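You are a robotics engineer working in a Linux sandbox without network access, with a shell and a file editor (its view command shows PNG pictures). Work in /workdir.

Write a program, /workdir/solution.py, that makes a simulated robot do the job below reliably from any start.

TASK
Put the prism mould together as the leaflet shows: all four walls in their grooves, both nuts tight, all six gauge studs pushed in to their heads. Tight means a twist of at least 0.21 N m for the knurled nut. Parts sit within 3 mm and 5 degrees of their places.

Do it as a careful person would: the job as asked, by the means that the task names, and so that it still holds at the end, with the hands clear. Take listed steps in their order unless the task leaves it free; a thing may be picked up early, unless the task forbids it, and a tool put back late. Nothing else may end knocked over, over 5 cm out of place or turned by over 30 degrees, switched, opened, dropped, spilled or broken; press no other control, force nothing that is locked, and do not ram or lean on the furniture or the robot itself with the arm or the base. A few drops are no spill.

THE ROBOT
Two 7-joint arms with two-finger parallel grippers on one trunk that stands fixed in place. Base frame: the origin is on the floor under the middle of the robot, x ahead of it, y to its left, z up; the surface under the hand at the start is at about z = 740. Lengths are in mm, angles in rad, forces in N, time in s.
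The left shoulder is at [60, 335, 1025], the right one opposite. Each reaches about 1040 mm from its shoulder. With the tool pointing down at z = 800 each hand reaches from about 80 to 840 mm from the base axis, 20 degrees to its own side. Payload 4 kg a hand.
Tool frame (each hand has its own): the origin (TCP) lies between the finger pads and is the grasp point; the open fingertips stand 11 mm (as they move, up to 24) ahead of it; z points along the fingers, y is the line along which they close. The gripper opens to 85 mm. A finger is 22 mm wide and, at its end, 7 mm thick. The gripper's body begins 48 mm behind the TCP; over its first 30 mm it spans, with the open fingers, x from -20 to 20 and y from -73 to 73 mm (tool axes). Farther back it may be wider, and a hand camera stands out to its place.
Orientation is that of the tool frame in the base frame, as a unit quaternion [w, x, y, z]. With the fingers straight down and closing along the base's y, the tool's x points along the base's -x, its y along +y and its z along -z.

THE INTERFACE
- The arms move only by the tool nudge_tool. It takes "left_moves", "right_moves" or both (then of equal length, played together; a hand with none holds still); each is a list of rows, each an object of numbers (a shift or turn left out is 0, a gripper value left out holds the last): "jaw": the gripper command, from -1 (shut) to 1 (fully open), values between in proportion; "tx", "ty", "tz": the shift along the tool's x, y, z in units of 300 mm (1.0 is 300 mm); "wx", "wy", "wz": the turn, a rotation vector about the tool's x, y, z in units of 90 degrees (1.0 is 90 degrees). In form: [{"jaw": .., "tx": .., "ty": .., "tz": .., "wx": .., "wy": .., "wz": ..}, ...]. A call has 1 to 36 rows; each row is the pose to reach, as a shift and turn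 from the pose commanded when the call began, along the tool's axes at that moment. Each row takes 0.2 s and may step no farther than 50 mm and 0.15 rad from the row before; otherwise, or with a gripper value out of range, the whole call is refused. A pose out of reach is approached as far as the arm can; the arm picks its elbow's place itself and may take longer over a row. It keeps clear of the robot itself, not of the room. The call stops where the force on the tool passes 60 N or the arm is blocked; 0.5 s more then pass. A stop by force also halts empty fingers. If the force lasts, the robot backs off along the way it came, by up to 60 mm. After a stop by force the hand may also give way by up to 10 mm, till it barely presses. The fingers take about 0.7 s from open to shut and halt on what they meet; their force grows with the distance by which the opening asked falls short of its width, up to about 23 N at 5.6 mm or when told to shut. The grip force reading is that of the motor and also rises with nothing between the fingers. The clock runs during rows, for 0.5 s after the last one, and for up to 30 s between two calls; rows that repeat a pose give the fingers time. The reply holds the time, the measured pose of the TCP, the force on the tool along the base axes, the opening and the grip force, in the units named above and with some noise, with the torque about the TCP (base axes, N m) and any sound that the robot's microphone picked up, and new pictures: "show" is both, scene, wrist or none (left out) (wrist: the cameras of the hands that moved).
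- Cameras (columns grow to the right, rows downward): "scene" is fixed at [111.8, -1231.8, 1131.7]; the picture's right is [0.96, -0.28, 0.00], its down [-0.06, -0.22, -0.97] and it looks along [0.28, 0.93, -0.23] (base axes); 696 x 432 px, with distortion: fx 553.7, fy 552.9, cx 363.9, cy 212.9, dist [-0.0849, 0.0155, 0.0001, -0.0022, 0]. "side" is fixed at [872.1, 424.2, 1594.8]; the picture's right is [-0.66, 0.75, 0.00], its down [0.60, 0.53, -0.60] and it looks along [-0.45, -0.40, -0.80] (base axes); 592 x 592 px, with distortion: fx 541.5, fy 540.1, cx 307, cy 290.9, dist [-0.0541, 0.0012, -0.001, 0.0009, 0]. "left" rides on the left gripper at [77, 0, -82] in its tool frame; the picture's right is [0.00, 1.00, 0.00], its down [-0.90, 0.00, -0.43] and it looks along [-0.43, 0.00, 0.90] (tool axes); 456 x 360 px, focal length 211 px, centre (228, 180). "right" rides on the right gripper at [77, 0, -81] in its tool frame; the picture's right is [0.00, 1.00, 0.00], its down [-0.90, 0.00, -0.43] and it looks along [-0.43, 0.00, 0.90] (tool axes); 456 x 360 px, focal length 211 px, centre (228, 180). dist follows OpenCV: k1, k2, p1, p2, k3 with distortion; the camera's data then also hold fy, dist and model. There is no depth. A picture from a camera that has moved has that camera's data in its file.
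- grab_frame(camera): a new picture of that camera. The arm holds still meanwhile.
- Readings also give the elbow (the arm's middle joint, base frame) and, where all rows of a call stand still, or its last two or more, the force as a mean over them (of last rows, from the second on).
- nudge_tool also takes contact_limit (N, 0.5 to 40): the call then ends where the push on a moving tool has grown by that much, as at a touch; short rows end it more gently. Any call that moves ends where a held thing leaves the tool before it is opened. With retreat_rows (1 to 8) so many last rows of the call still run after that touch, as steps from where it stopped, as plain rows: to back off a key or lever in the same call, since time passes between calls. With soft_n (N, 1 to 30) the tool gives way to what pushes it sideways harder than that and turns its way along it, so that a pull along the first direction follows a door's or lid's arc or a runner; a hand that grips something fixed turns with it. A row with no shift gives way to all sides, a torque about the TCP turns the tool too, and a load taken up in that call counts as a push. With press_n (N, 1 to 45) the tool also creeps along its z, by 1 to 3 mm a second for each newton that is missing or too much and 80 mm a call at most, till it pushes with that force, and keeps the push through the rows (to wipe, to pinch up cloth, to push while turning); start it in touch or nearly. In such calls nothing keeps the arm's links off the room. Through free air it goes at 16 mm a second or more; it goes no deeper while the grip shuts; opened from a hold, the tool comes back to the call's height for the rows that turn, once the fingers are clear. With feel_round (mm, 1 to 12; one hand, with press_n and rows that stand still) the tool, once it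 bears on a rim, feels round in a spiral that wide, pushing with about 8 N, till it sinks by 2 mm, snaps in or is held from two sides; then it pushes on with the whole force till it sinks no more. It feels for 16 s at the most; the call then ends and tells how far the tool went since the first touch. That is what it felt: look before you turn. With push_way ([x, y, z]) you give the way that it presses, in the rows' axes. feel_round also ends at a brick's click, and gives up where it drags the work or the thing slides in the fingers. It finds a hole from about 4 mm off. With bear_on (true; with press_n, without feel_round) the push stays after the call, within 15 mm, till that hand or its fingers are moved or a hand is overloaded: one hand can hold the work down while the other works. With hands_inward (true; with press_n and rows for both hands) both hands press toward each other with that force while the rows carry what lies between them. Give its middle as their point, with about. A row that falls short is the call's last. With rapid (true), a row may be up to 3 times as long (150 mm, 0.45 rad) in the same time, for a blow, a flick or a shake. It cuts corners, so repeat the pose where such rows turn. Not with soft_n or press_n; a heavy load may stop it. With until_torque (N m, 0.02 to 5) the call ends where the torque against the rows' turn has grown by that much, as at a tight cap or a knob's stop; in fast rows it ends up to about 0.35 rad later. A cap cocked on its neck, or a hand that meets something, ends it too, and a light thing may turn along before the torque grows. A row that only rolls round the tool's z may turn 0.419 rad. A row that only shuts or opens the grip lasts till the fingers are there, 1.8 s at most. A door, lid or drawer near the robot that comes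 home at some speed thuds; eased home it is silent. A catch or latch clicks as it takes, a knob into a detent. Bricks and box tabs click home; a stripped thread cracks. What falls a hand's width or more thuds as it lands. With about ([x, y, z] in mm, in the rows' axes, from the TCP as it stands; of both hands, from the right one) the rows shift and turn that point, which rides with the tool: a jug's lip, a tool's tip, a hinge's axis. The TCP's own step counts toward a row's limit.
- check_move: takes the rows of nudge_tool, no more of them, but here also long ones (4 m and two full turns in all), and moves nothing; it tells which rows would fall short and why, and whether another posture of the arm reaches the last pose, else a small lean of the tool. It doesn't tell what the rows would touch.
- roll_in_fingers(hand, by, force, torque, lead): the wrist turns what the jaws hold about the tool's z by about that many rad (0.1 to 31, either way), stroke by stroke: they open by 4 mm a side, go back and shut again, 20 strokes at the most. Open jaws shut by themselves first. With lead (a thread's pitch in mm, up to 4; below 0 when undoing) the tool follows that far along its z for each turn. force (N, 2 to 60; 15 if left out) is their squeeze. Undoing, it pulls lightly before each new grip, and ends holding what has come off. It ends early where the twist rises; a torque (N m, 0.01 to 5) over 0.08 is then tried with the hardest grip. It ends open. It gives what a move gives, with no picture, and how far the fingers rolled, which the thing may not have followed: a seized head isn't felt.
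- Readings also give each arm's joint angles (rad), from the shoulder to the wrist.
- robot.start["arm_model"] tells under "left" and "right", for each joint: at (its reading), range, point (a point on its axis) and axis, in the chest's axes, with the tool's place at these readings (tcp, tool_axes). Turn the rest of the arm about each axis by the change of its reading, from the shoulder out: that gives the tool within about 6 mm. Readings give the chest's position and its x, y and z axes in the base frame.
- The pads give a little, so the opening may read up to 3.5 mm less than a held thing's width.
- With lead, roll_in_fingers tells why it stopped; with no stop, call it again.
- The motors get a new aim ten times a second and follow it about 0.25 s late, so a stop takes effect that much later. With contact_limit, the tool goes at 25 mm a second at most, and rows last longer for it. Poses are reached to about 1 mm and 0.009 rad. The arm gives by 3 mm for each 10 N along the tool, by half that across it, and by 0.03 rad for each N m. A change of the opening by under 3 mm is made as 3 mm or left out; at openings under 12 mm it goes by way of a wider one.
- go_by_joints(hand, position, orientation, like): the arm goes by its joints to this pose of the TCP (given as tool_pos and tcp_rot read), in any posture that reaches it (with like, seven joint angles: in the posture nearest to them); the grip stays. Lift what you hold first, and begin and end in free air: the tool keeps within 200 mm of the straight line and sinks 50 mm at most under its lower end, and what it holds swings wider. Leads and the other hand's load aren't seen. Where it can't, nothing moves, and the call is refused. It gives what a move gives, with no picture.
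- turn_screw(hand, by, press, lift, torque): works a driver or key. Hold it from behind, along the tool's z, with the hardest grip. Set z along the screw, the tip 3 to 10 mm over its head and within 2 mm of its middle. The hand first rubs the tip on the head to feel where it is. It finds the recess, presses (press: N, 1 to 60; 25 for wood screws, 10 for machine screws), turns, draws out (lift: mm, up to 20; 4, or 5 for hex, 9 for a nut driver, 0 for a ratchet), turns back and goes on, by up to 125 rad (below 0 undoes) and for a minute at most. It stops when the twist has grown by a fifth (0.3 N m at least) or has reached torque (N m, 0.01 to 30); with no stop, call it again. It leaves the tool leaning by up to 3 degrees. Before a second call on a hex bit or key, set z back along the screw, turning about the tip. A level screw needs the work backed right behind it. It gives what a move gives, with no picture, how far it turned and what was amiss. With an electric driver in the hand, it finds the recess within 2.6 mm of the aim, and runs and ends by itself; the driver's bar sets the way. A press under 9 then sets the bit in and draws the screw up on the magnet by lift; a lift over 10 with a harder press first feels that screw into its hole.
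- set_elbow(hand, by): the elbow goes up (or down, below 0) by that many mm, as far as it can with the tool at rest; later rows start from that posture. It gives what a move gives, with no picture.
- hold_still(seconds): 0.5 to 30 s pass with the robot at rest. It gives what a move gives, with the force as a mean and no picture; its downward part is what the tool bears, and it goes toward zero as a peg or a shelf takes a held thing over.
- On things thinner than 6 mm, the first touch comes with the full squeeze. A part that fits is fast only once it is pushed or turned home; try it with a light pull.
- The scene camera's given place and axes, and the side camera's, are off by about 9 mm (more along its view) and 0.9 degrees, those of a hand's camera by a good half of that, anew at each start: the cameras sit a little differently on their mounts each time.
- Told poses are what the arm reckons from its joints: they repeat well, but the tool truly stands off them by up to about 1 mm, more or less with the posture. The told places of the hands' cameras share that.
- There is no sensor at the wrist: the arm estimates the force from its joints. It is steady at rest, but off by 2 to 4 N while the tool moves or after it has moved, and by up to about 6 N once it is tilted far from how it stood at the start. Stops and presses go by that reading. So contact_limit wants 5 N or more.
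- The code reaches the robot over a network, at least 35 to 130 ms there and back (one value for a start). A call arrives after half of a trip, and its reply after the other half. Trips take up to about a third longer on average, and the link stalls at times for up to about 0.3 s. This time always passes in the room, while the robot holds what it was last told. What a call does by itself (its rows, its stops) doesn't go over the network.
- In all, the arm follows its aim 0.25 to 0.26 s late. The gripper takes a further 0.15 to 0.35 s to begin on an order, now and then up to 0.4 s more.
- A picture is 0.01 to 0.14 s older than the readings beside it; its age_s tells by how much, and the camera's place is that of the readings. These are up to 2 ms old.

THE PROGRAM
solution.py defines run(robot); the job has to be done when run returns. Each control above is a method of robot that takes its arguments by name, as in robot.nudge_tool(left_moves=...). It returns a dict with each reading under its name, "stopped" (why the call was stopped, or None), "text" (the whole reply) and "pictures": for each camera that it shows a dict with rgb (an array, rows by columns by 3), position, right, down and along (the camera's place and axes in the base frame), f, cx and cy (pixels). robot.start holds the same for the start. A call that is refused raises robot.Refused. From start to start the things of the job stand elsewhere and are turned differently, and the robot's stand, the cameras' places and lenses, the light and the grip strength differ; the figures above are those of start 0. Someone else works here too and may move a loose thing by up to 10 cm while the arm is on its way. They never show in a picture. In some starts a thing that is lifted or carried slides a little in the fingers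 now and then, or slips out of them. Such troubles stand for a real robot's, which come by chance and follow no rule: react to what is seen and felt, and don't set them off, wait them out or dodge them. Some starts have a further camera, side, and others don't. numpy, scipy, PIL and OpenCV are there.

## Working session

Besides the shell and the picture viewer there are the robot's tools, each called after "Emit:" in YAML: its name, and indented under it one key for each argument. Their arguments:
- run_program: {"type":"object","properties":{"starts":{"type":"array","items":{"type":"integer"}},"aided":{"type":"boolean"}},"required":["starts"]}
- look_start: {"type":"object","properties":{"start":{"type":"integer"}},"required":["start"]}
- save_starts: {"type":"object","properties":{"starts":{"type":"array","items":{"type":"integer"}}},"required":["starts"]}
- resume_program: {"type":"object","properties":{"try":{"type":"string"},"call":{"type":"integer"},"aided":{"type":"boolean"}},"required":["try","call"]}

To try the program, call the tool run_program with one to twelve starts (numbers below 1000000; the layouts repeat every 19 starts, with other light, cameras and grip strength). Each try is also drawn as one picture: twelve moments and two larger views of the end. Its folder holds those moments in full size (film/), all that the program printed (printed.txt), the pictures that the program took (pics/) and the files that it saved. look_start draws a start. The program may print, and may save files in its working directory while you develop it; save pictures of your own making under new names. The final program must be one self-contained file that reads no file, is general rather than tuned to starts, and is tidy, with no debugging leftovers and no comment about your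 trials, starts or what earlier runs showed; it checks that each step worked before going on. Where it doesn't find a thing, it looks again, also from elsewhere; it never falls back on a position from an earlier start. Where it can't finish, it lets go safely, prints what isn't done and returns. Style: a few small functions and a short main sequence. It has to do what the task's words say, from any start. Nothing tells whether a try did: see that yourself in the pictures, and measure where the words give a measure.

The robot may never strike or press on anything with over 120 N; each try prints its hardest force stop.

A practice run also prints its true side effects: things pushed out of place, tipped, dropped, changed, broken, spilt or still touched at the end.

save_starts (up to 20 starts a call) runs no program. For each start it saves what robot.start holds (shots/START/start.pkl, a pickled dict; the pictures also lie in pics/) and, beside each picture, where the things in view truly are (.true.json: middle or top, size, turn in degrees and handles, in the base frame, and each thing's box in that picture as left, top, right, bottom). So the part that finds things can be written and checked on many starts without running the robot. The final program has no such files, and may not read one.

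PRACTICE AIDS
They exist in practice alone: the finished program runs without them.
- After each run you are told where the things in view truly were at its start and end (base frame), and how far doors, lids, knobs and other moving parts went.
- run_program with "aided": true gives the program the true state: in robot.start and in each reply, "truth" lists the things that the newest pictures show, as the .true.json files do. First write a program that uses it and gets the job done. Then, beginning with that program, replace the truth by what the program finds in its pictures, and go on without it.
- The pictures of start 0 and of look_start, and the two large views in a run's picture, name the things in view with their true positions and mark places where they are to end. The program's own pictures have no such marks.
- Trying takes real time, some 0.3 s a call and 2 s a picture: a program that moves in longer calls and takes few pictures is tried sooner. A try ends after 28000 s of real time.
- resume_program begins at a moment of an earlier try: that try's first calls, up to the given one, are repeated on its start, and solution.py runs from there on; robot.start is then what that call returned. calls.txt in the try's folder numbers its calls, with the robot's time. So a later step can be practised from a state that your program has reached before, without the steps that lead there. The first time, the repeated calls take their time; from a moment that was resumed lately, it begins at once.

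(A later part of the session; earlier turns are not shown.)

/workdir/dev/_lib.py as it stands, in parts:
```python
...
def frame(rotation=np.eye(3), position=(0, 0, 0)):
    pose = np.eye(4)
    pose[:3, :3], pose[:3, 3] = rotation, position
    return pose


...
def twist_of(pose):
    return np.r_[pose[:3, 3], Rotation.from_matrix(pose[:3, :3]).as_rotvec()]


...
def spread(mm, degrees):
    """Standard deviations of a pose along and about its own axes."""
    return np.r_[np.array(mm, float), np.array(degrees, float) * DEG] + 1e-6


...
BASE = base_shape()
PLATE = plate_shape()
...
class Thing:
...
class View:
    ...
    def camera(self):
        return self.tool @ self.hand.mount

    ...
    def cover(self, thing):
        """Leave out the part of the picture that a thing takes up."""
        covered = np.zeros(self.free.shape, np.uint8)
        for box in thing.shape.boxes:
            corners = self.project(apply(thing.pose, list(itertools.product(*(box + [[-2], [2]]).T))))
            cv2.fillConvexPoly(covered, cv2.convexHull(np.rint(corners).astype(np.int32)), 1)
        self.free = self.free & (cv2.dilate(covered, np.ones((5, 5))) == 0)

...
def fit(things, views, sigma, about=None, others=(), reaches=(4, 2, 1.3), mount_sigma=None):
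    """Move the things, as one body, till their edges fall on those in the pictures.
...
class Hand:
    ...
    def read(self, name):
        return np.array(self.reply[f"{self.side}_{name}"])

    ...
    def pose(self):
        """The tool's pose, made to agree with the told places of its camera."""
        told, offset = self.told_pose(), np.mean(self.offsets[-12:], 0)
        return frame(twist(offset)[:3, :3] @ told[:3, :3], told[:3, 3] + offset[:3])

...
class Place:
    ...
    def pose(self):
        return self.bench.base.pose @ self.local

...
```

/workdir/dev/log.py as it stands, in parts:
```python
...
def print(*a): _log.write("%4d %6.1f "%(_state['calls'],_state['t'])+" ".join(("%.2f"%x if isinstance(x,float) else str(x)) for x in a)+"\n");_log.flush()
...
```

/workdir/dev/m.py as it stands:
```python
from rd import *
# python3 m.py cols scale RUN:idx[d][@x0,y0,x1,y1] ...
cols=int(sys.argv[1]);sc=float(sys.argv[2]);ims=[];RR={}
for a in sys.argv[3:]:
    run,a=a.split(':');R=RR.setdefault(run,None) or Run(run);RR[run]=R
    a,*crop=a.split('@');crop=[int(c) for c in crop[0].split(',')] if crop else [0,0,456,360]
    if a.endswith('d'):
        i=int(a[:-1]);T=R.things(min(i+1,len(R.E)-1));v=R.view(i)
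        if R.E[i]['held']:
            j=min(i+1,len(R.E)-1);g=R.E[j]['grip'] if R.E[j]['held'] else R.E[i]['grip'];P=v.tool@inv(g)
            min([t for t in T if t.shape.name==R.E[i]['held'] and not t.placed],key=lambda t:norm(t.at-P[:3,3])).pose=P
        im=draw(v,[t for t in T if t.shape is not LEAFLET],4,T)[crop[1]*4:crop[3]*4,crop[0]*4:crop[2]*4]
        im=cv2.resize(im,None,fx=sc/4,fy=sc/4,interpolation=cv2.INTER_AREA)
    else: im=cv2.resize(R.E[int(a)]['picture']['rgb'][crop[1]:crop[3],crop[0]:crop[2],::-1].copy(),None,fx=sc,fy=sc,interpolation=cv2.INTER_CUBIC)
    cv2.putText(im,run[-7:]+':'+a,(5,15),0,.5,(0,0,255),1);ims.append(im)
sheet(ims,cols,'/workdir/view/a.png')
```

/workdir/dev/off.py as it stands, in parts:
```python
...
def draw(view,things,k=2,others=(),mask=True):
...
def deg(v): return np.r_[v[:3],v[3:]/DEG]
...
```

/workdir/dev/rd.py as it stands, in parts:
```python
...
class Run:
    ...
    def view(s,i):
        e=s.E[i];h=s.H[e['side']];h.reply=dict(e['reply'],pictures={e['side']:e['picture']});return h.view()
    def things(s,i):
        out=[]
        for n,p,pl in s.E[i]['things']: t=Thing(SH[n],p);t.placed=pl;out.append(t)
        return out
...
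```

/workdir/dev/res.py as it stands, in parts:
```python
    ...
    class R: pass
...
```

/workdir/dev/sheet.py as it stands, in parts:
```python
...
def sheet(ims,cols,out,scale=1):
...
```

View /workdir/view/a.png

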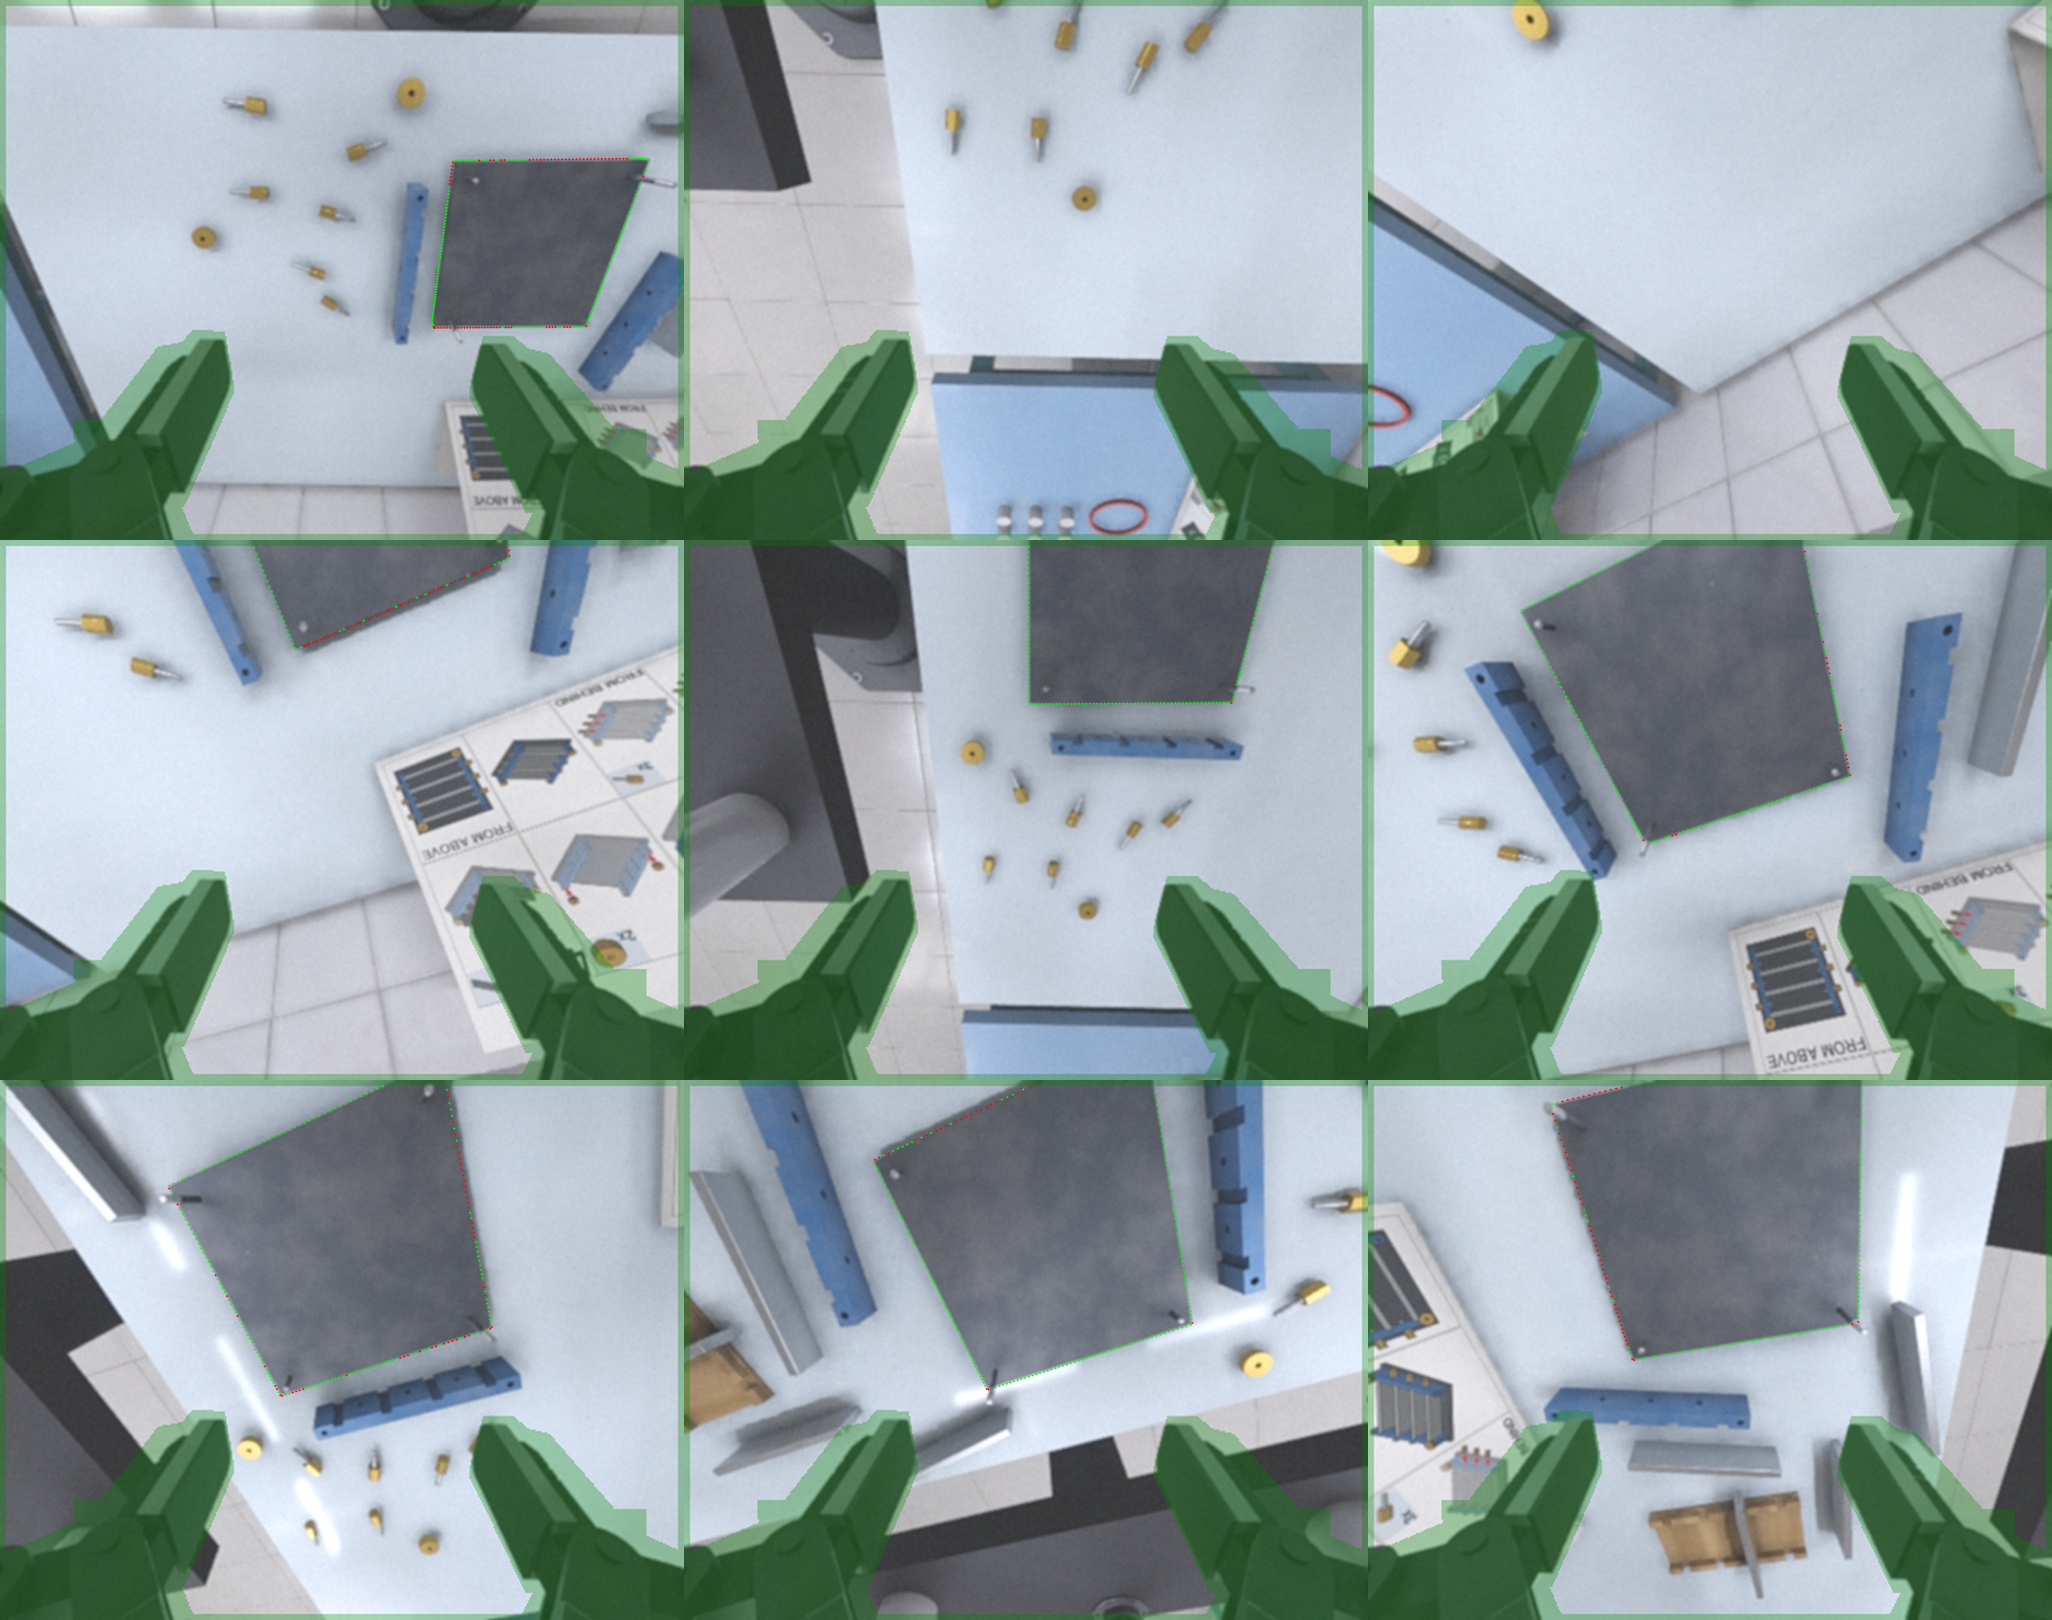

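```bash
cd /workdir/dev && for s in 0 3 4 14 2 7; do echo == $s; grep -B7 -m2 "off \[" ../runs/012_start$s/dbg.txt | grep -E "view|mould|held" | head -5; done; python3 m.py 4 1.1 012_start0:20 012_start0:21 012_start3:20 012_start3:21 012_start14:20 012_start14:21 012_start2:20 012_start2:21 012_start7:20 012_start7:21 012_start4:39 012_start4:40
```

```text
== 0
  62  150.6   view 19 right
  62  150.6 held 0.92 [0.03 0.20 -0.03 | -0.01 -0.01 -0.07] 16.00 [ 1.5 -0.5  0.3]
  67  162.7   view 20 right
  69  165.2   view 21 right
  71  167.3   view 22 right
== 3
  63  162.9   view 19 right
  63  162.9 held 0.92 [-0.23 0.49 -0.00 | -0.01 0.00 0.03] 16.00 [-3.  -0.7  1. ]
  68  171.1   view 20 right
  70  173.8   view 21 right
  72  176.0   view 22 right
== 4
  62  159.0   view 19 right
  62  159.0 held 0.83 [-0.29 0.17 -0.01 | 0.00 0.00 0.02] 16.00 [0.2 2.4 1.6]
  67  166.8   view 20 right
  69  169.6   view 21 right
  71  171.9   view 22 right
== 14
  60  145.3   view 19 left
  60  145.3 held 0.89 [0.03 0.29 -0.01 | -0.01 -0.00 -0.04] 15.90 [-1.7  1.7  1.4]
  65  152.8   view 20 left
  67  155.4   view 21 left
  69  157.6   view 22 left
== 2
  61  152.1   view 19 left
  61  152.1 held 0.89 [-0.16 -0.13 -0.01 | -0.01 0.00 0.07] 16.00 [-0.9  0.8  1.2]
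  66  161.1   view 20 left
  68  163.7   view 21 left
  70  165.8   view 22 left
== 7
  62  157.4   view 19 right
  62  157.4 held 0.92 [0.14 -0.05 0.01 | 0.01 0.00 -0.07] 16.10 [-2.   0.1  2.4]
  67  164.9   view 20 right
  69  167.4   view 21 right
  71  169.5   view 22 right
```

View /workdir/view/a.png

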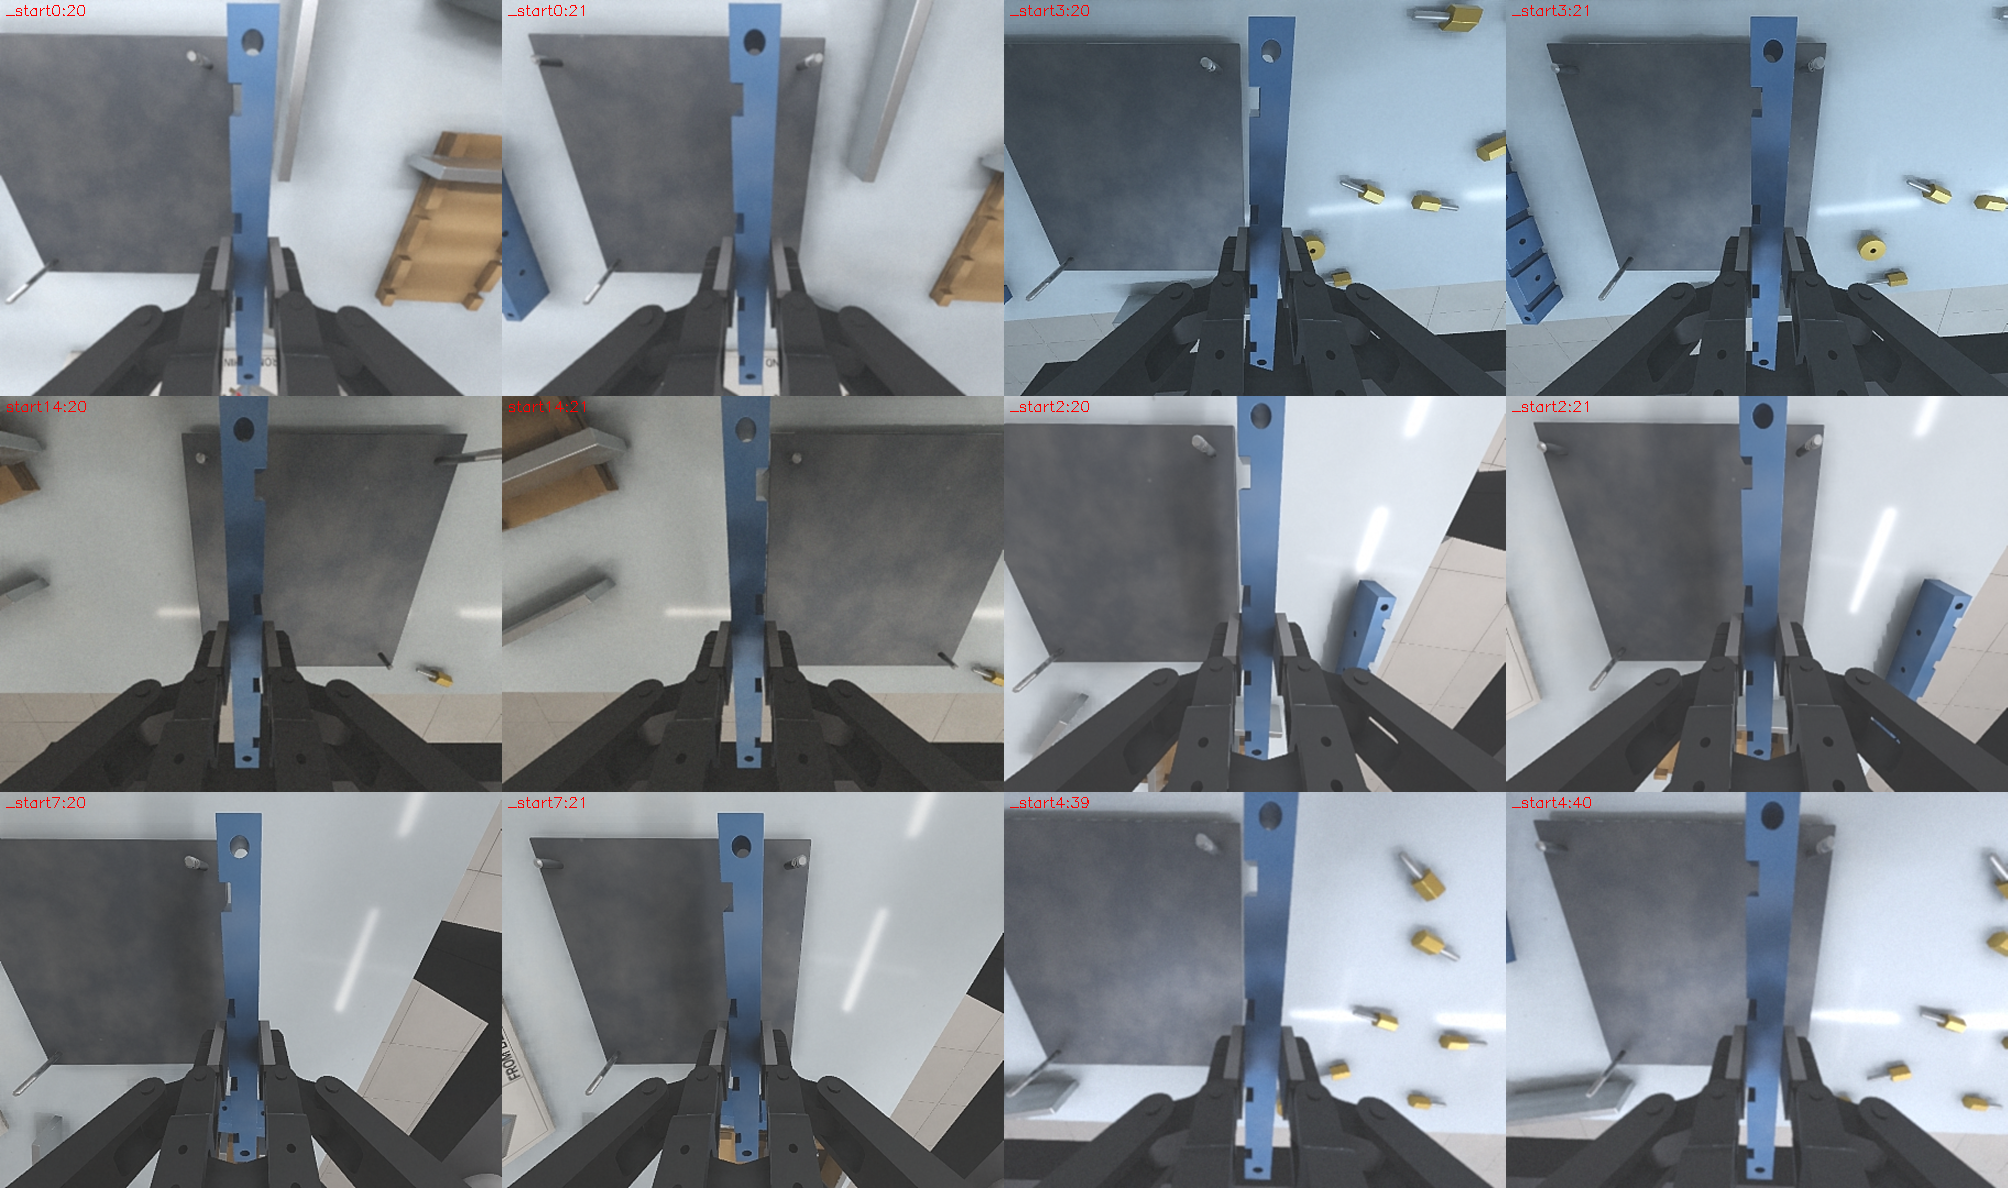

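```bash
cd /workdir/dev && cat > x.py <<'E'
from rd import *
run=sys.argv[1];R=Run(run);i0=int(sys.argv[2])
V=[R.view(i) for i in (i0,i0+1,i0+2)];B=R.things(i0+3)[0];g=R.E[i0+3]['grip']
for v in V: v.cover(Thing(PLATE,v.tool@inv(g)))
B0=R.things(i0)[0]
print(B0.at,B.at,deg(twist_of(inv(B0.pose)@B.pose)))
for v in V: print(v.camera[:3,3],v.tool[:3,3])
ims=[draw(v,[b],4)[:1100] for b in (B0,B) for v in V[:2]]
sheet([cv2.resize(i,None,fx=.5,fy=.5,interpolation=cv2.INTER_AREA) for i in ims],2,'/workdir/view/a.png')
E
python3 x.py 012_start4 20
```

```text
[533.62 -59.11 754.12] [538.9  -62.84 755.69] [ 5.18 -3.86  1.57 -0.08  0.05  0.37]
[ 611.9  -173.42  944.94] [ 537.67 -179.42  872.24]
[ 609.9  -109.22  944.74] [ 535.68 -115.2   872.03]
[ 610.2  -140.92  945.34] [ 535.95 -146.92  872.66]
```

View /workdir/view/a.png

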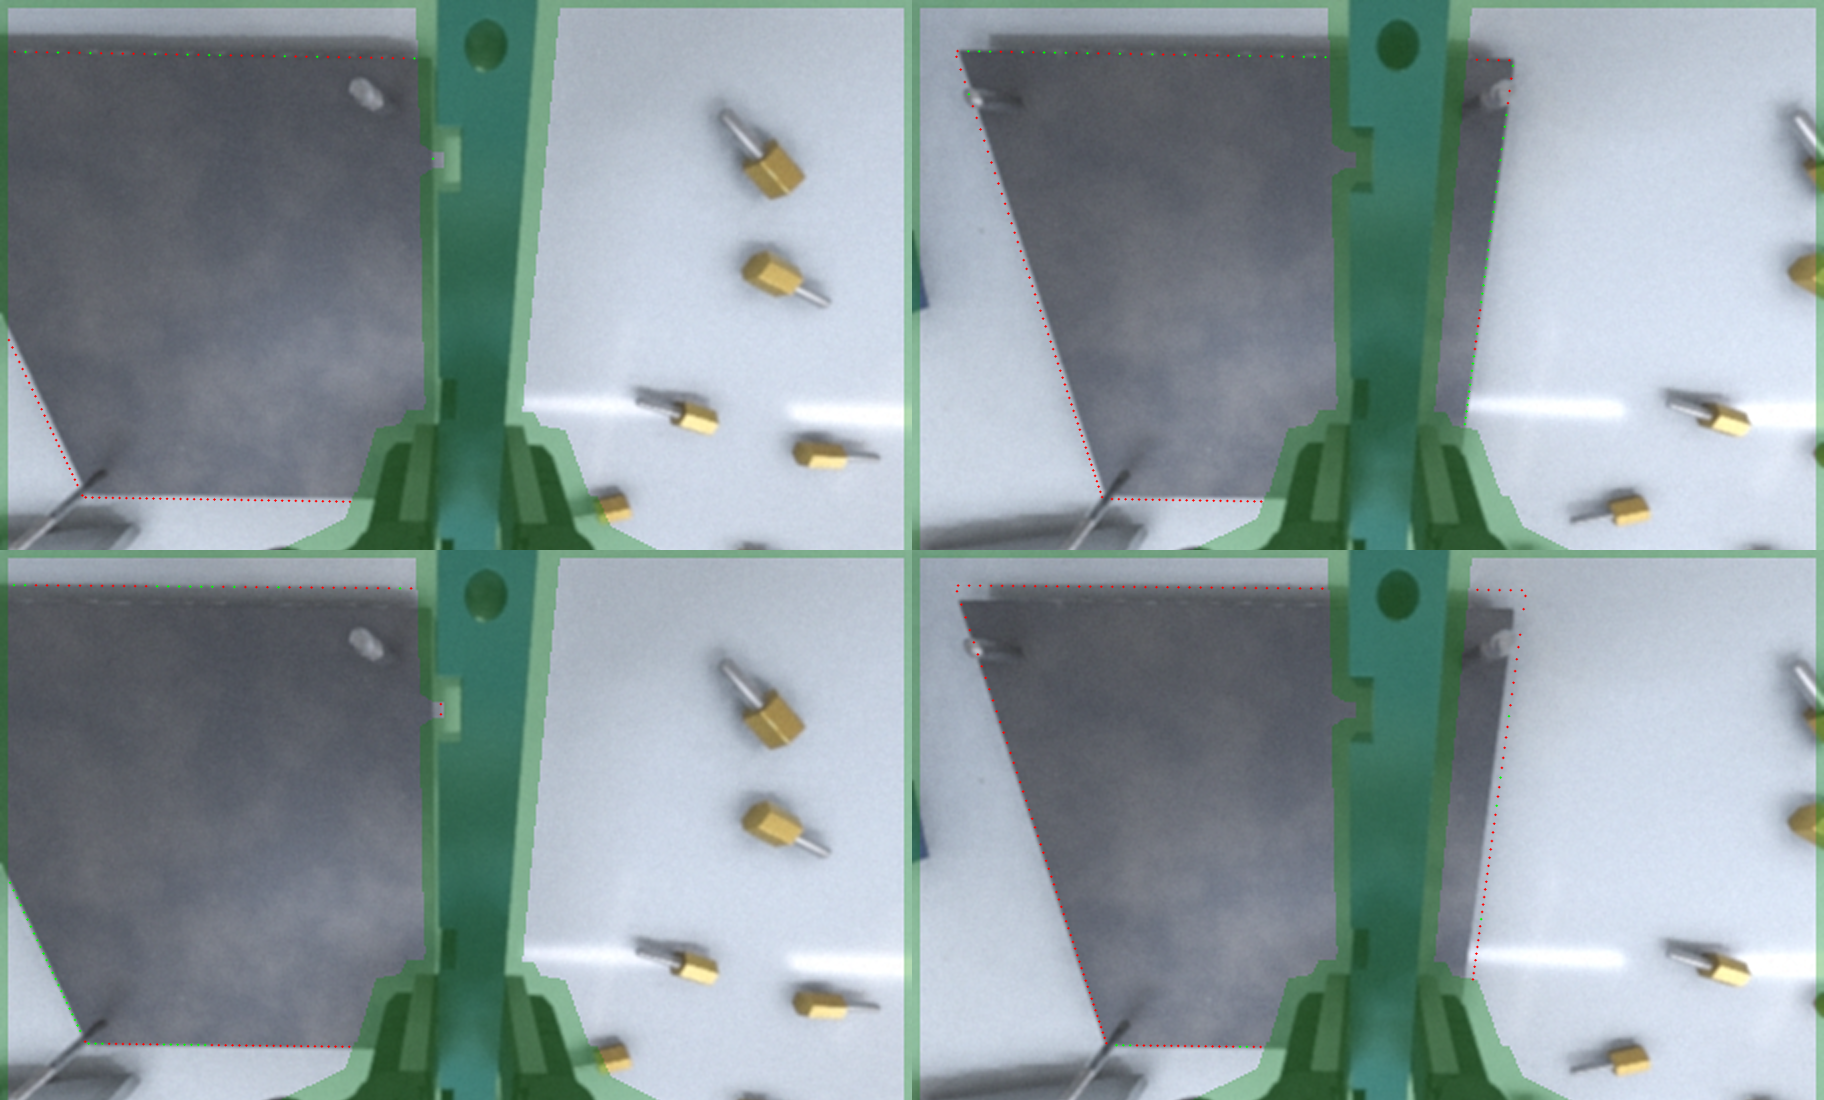

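```bash
cd /workdir/dev && cat > x.py <<'E'
from rd import *
import re
for s in (0,3,4,14,2,7):
    run=f'012_start{s}';R=Run(run);L=open(f'../runs/{run}/dbg.txt').read().split('\n')
    cal={m[1]:np.array(m[2].split(),float) for l in L if (m:=re.search(r'calibrate (\w+) \S+ \[(.*)\]',l))}
    firsts=[i for i in range(18,len(R.E)-4) if R.E[i]['held']=='end plate' and R.E[i-1]['held']=='end plate' and R.E[i-2]['held']!='end plate' and R.E[i+2]['held']=='end plate']
    B00=R.things(18)[0]
    for i0 in firsts:
        side=R.E[i0]['side'];V=[R.view(i) for i in (i0,i0+1,i0+2)];g=R.E[i0+3]['grip']
        for v in V: v.cover(Thing(PLATE,v.tool@inv(g)))
        B0=frame(B00.pose[:3,:3],cal[side]);T=R.things(i0);old=R.things(i0+3)[0]
        line=f'{s} {i0} {side[0]} old {deg(twist_of(inv(B0)@old.pose))[[0,1,2,5]]}'
        pl=[t for t in T if t.placed and t.shape is PLATE]
        for sig,re_ in((spread((3,3,.7),(.15,.15,1)),(7,3,2,1.3)),(spread((1,1,1.2),(.15,.15,.3)),(4,2,1.3))):
            G=[Thing(BASE,B0)]+[Thing(PLATE,B0@inv(T[0].pose)@p.pose) for p in pl]
            sh=fit(G,V,sig,reaches=re_)
            line+=f' | {sh:.2f} {deg(twist_of(inv(B0)@G[0].pose))}'
        print(line,len(pl))
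E
python3 x.py
```

```text
0 20 r old [-0.03  0.13 -0.64  0.01] | 0.97 [-0.03  0.07 -0.53 -0.03 -0.13 -0.  ] | 0.97 [-0.05  0.09 -0.63 -0.02 -0.13 -0.  ] 0
0 32 r old [-0.07 -0.14 -0.72 -0.02] | 0.97 [-0.1   0.04 -0.47 -0.1  -0.12  0.03] | 0.97 [-0.1   0.03 -0.49 -0.11 -0.12  0.03] 1
3 20 r old [-0.56  0.47 -1.37  0.12] | 0.96 [-0.58  0.25 -1.22 -0.1  -0.14  0.11] | 0.96 [-0.63  0.3  -1.48 -0.08 -0.15  0.11] 0
3 35 l old [-0.18 -0.18 -0.7  -0.07] | 0.96 [ 0.01 -0.96 -0.11 -0.    0.25  0.09] | 0.96 [ 0.01 -0.87 -0.21 -0.02  0.23  0.08] 0
3 55 r old [-0.55  0.57 -1.29  0.21] | 0.87 [-0.55  0.48 -1.16 -0.14 -0.01  0.18] | 0.88 [-0.58  0.55 -1.43 -0.11 -0.01  0.18] 0
3 75 r old [-0.37  0.57 -1.62  0.18] | 0.87 [-0.44  0.49 -1.54 -0.15 -0.04  0.13] | 0.87 [-0.49  0.59 -1.91 -0.11 -0.04  0.13] 0
3 95 r old [-0.25  0.58 -1.29  0.14] | 0.88 [-0.29  0.51 -1.24 -0.13 -0.03  0.11] | 0.89 [-0.32  0.6  -1.52 -0.11 -0.02  0.12] 0
4 20 r old [ 4.08 -3.14  1.54  0.37] | 0.85 [ 4.08 -3.17  1.64 -0.1   0.05  0.37] | 0.80 [-0.55 -0.09 -1.27  0.03 -0.18  0.06] 0
4 39 r old [ 3.81 -3.69  1.73  0.24] | 0.85 [ 3.77 -3.72  1.81 -0.06 -0.09  0.21] | 0.80 [-0.62 -0.31 -0.91  0.04 -0.07  0.06] 0
4 58 r old [ 4.   -3.87  1.77  0.31] | 0.82 [ 3.94 -3.96  1.9  -0.04  0.01  0.24] | 0.79 [-0.8   0.06 -1.48 -0.02 -0.16  0.09] 0
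4 77 r old [ 3.67 -3.25  1.45  0.43] | 0.85 [ 3.63 -3.27  1.52 -0.1   0.03  0.41] | 0.81 [-0.97 -0.08 -1.22  0.06 -0.11  0.1 ] 0
4 96 r old [ 3.59 -3.55  1.59  0.26] | 0.85 [ 3.53 -3.54  1.66 -0.03 -0.04  0.23] | 0.82 [-0.98 -0.03 -1.27  0.02 -0.07  0.1 ] 0
14 20 l old [-4.1  -3.31  1.74 -0.01] | 0.87 [ 0.63  0.15 -0.99  0.07  0.13  0.19] | 0.88 [ 0.64  0.18 -1.17  0.1   0.13  0.19] 0
14 39 l old [-0.01 -0.12 -0.56  0.03] | 0.97 [-0.04 -0.09 -0.6  -0.02 -0.06  0.  ] | 0.97 [-0.06 -0.06 -0.72 -0.   -0.06  0.  ] 0
14 51 r old [ 0.77 -0.59 -1.32  0.13] | 0.97 [ 0.74 -0.43 -1.1   0.15  0.1   0.09] | 0.97 [ 0.74 -0.42 -1.12  0.13  0.09  0.08] 1
2 20 l old [-0.15  0.06 -1.28 -0.02] | 0.97 [-0.16 -0.04 -1.15 -0.06 -0.13 -0.02] | 0.97 [-0.18  0.01 -1.38 -0.03 -0.13 -0.02] 0
7 20 r old [-0.08  0.19 -0.37 -0.07] | 0.98 [-0.07  0.08 -0.21 -0.01  0.02 -0.08] | 0.98 [-0.08  0.09 -0.26 -0.    0.02 -0.08] 0
7 32 l old [ 0.49 -0.28 -1.44 -0.01] | 0.92 [ 0.48 -0.29 -1.47  0.11  0.01 -0.  ] | 0.92 [ 0.48 -0.32 -1.52  0.09  0.02 -0.  ] 1
```

```bash
cd /workdir && awk '$1>=202 && $1<=250' runs/012_start0/dbg.txt | cut -c1-190; echo; awk '$1>=357 && $1<=392' runs/012_start14/dbg.txt | cut -c1-190
```

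```text
 202  798.4   view 63 right
 202  798.4 mould 0.88 [-0.48 0.32 -0.54 | 0.07 -0.02 -0.03] [491.72 -15.44 753.38]
 202  798.4 seated 0.84 [-0.03 0.11 0.12 | -0.25 0.47 0.03] [0.12 0.12]
 202  798.4 plan wall 1.02 inf
 202  798.4 == wall left True [464.52 326.55 765.97] [-0. -0. -0.]
 207  816.0   view 64 left
 207  816.0 close look 0.87 [3.69 0.35 -5.98 | -0.00 0.00 0.13]
 210  822.2   > nudge_tool {'contact_limit': 10} [463.9 315.4 790.3] F [-0.5 -2.3  1.2] M [ 0.1  -0.08 -0.07] 23.90 
 211  823.6 gripped 10.10 22.9 [0.45 -0.14 0.26 | 0.22 -0.12 0.12]
 212  824.3   view 65 left
 212  824.3 held 0.83 [2.93 0.45 0.01 | -0.00 -0.00 0.12] 10.10 [ 0.1 -2.2  1.4]
 217  833.0   view 66 left
 219  835.5   view 67 left
 221  837.6   view 68 left
 221  837.6 held 0.83 [-0.42 -0.12 0.12 | 0.00 0.01 -0.08] 10.10 [-1.4 -2.1 -4.6]
 221  837.6 mould 0.96 [-1.04 0.74 -0.40 | 0.19 0.01 0.16] [492.79 -16.15 752.98]
 221  837.6    off [-0.97 -3.52 68.42 | 0.08 0.46 -0.15] gap [69.03 67.82]
 222  840.1   > nudge_tool {'contact_limit': 10} [565.4 -18.9 861. ] F [-1.2 -0.5 -4.4] M [-0.16 -0.15 -0.09] 10.10 
 223  840.8   view 69 left
 223  840.8 held 0.81 [-0.44 -0.05 0.23 | 0.00 -0.03 -0.04] 10.10 [-1.3 -0.5 -4.4]
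 223  840.8 mould 0.96 [-0.05 -0.00 0.07 | -0.01 -0.00 -0.01] [492.84 -16.15 753.05]
 223  840.8    off [0.09 -2.23 58.61 | -0.16 -0.08 -0.19] gap [58.51 58.71]
 223  840.8 attempt 40 0.00
 224  844.4   > nudge_tool {'contact_limit': 10} [566.8 -19.7 845.5] F [-0.3 -1.9 -3.7] M [ 0.02  0.02 -0.16] 10.10 
 225  846.2   > nudge_tool {'contact_limit': 12} [567.4 -19.  838.5] F [-1.3 -2.4 -2.1] M [ 0.25 -0.16 -0.12] 10.10 
 226  846.9   view 70 left
 226  846.9 held 0.82 [-0.29 0.06 0.26 | -0.00 0.09 -0.01] 10.10 [-1.1 -2.9 -1.5]
 226  846.9 mould 0.96 [0.05 0.01 -0.12 | 0.01 -0.02 -0.01] [492.79 -16.16 752.93]
 226  846.9    off [-0.67 -0.20 35.77 | -0.12 0.46 -0.20] gap [36.38 35.16]
 226  846.9 attempt 40 1.50
 227  849.5   > nudge_tool {'contact_limit': 10} [566.5 -18.6 844.9] F [-0.9 -1.5 -4.2] M [ 0.02 -0.15 -0.06] 10.10 
 228  856.1   > nudge_tool {'contact_limit': 12} [567.2 -19.9 837.5] F [-1.4 -1.  -1.9] M [-0.04 -0.06 -0.07] 10.10 
 229  856.9   view 71 left
 229  856.9 held 0.81 [-0.56 0.14 0.20 | -0.00 0.75 -0.02] 10.10 [-1.3 -1.  -1.7]
 229  856.9 mould 0.96 [-0.01 -0.00 0.07 | -0.03 -0.01 0.01] [492.8  -16.16 753.  ]
 229  856.9    off [-0.32 -0.20 35.10 | -0.12 0.95 0.26] gap [36.36 33.85]
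 229  856.9 attempt 40 2.20
 230  859.6   > nudge_tool {'contact_limit': 10} [566.3 -19.4 843.8] F [-0.6 -0.7 -4.3] M [-0.12 -0.04 -0.15] 10.10 
 231  866.1   > nudge_tool {'contact_limit': 12} [567.1 -19.1 836.8] F [-1.2 -1.4 -1. ] M [ 0.22 -0.35 -0.23] 10.10 
 232  866.9   view 72 left
 232  866.9 held 0.80 [-0.59 -0.00 0.23 | -0.00 1.12 0.04] 10.10 [-0.8 -1.  -0.9]
 232  866.9 mould 0.96 [0.03 -0.02 -0.03 | 0.05 0.01 0.01] [492.77 -16.14 752.97]
 232  866.9    off [-1.13 -0.55 34.54 | 0.12 1.33 0.11] gap [36.29 32.79]
 232  866.9 attempt 40 3.00
 233  869.9   > nudge_tool {'contact_limit': 10} [566.4 -19.6 844.3] F [ 0.  -0.4 -3.5] M [-0.07 -0.05 -0.21] 10.10 
 234  876.4   > nudge_tool {'contact_limit': 12} [566.4 -19.2 836.7] F [-0.5 -0.7 -2.8] M [ 0.15 -0.14 -0.13] 10.10 
 235  877.2   view 73 left
 235  877.2 held 0.81 [-0.51 -0.02 0.14 | -0.00 0.97 0.03] 10.10 [-0.5 -0.3 -2.7]
 235  877.2 mould 0.96 [-0.01 0.09 -0.09 | -0.03 -0.00 -0.02] [492.78 -16.23 752.87]
 235  877.2    off [-0.95 -0.84 34.22 | -0.02 1.21 -0.10] gap [35.82 32.63]
 236  882.6   > nudge_tool {'contact_limit': 18} [567.2 -20.  816.2] F [-1.9 -1.9  0.1] M [ 0.18 -0.22 -0.13] 10.10 stopped in row 18 (left hand): the force on the tool changed by as much as
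 237  883.3   view 74 left
 237  883.3 held 0.70 [-1.06 0.06 -0.93 | -0.00 2.88 0.18] 10.10 [-2.  -1.9 -0.5]
 237  883.3 mould 0.96 [0.01 -0.09 0.10 | -0.03 0.01 0.01] [492.77 -16.15 752.97]
 237  883.3    off [-0.56 -0.03 12.87 | -0.01 2.83 -0.07] gap [16.6   9.13]
 242  891.4   view 75 left
 244  894.1   view 76 left
 246  896.4   view 77 left
 246  896.4 mould 0.86 [0.02 0.07 -0.17 | 0.20 0.03 -0.04] [492.75 -16.22 752.8 ]
 246  896.4 seated 0.42 [0.38 -0.31 13.29 | 0.03 3.78 0.23] [18.27  8.31]
 249  903.1   > nudge_tool {'contact_limit': 10} [566.8  39.5 852.9] F [-2.  -1.9  2.9] M [ 0.25 -0.27 -0.07] 0.00 stopped in row 5 (left hand): the force on the tool changed by as much as w

 357 1147.2   view 107 left
 357 1147.2 mould 0.94 [-0.01 -0.04 0.22 | 0.01 0.04 0.03] [524.74  35.47 753.07]
 357 1147.2 seated 0.87 [0.79 -0.03 -0.70 | 0.17 -0.13 -0.05] [-0.87 -0.53]
 357 1147.2 plan wall 0.73 inf
 357 1147.2 == wall left True [601.87 331.49 765.81] [-0. -0. -0.]
 360 1157.2   view 108 left
 360 1157.2 close look 0.80 [3.73 -0.00 -5.82 | -0.00 0.00 0.04]
 363 1163.5   > nudge_tool {'contact_limit': 10} [604.8 320.8 790.6] F [-0.6  0.   2.6] M [ 0.13 -0.03  0.12] 24.40 
 364 1165.1 gripped 9.90 25.1 [0.34 -0.51 -0.06 | -0.36 0.07 -0.02]
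 365 1165.9   view 109 left
 365 1165.9 held 0.81 [3.43 0.49 0.02 | -0.00 -0.00 0.24] 9.90 [ 0.3 -0.1  2.5]
 370 1178.3   view 110 left
 372 1180.9   view 111 left
 374 1183.0   view 112 left
 374 1183.0 held 0.84 [-0.62 -0.52 0.25 | 0.01 -0.14 -0.06] 9.90 [ 0.1 -0.3 -4.9]
 374 1183.0 mould 0.93 [0.19 0.09 -0.03 | -0.04 0.02 -0.05] [524.54  35.38 753.04]
 374 1183.0    off [-0.52 -1.42 68.70 | -0.06 -0.18 0.30] gap [68.47 68.93]
 375 1185.6   > nudge_tool {'contact_limit': 10} [550.   40.7 860.9] F [-0.7  1.1 -5.4] M [ 0.17 -0.07  0.01] 9.90 
 376 1186.3   view 113 left
 376 1186.3 held 0.86 [-0.12 -0.06 0.21 | 0.00 0.10 -0.05] 9.90 [-1.1  1.  -5. ]
 376 1186.3 mould 0.93 [-0.02 -0.03 0.07 | -0.01 0.00 0.01] [524.56  35.41 753.11]
 376 1186.3    off [-0.12 -0.40 58.44 | -0.08 -0.15 -0.22] gap [58.24 58.64]
 376 1186.3 attempt 40 0.00
 377 1190.0   > nudge_tool {'contact_limit': 10} [549.5  40.5 845.9] F [-0.1  0.6 -4.6] M [0.08 0.1  0.  ] 9.90 
 378 1191.8   > nudge_tool {'contact_limit': 12} [549.9  40.4 838.6] F [-1.9  0.3 -1.8] M [-0.08 -0.22  0.03] 9.90 
 379 1192.5   view 114 left
 379 1192.5 held 0.83 [-0.14 -0.01 0.06 | 0.00 -0.00 -0.04] 9.90 [-1.4  0.  -1.6]
 379 1192.5 mould 0.92 [-0.01 -0.03 -0.06 | -0.02 0.01 -0.02] [524.57  35.43 753.05]
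 379 1192.5    off [-0.63 -0.56 35.51 | -0.12 0.30 -0.18] gap [35.9  35.11]
 380 1198.1   > nudge_tool {'contact_limit': 18} [549.6  41.5 816.5] F [-0.8  0.7 -0.4] M [ 0.39 -0.06  0.13] 9.90 stopped in row 19 (left hand): the force on the tool changed by as much as 
 381 1198.8   view 115 left
 381 1198.8 held 0.64 [-0.69 0.31 -0.93 | -0.01 3.35 0.04] 9.90 [-1.   1.3 -2. ]
 381 1198.8 mould 0.94 [-0.03 -0.05 -0.04 | 0.05 -0.05 0.06] [524.61  35.49 753.01]
 381 1198.8    off [-0.08 0.27 12.28 | -0.16 3.32 -0.31] gap [16.66  7.91]
 386 1207.1   view 116 left
 388 1209.9   view 117 left
 390 1212.2   view 118 left
 390 1212.2 mould 0.87 [0.04 0.02 -0.02 | -0.05 0.01 -0.03] [524.57  35.46 752.99]
 390 1212.2 seated 0.37 [-0.60 0.23 11.75 | -0.06 1.52 0.07] [13.75  9.75]
```

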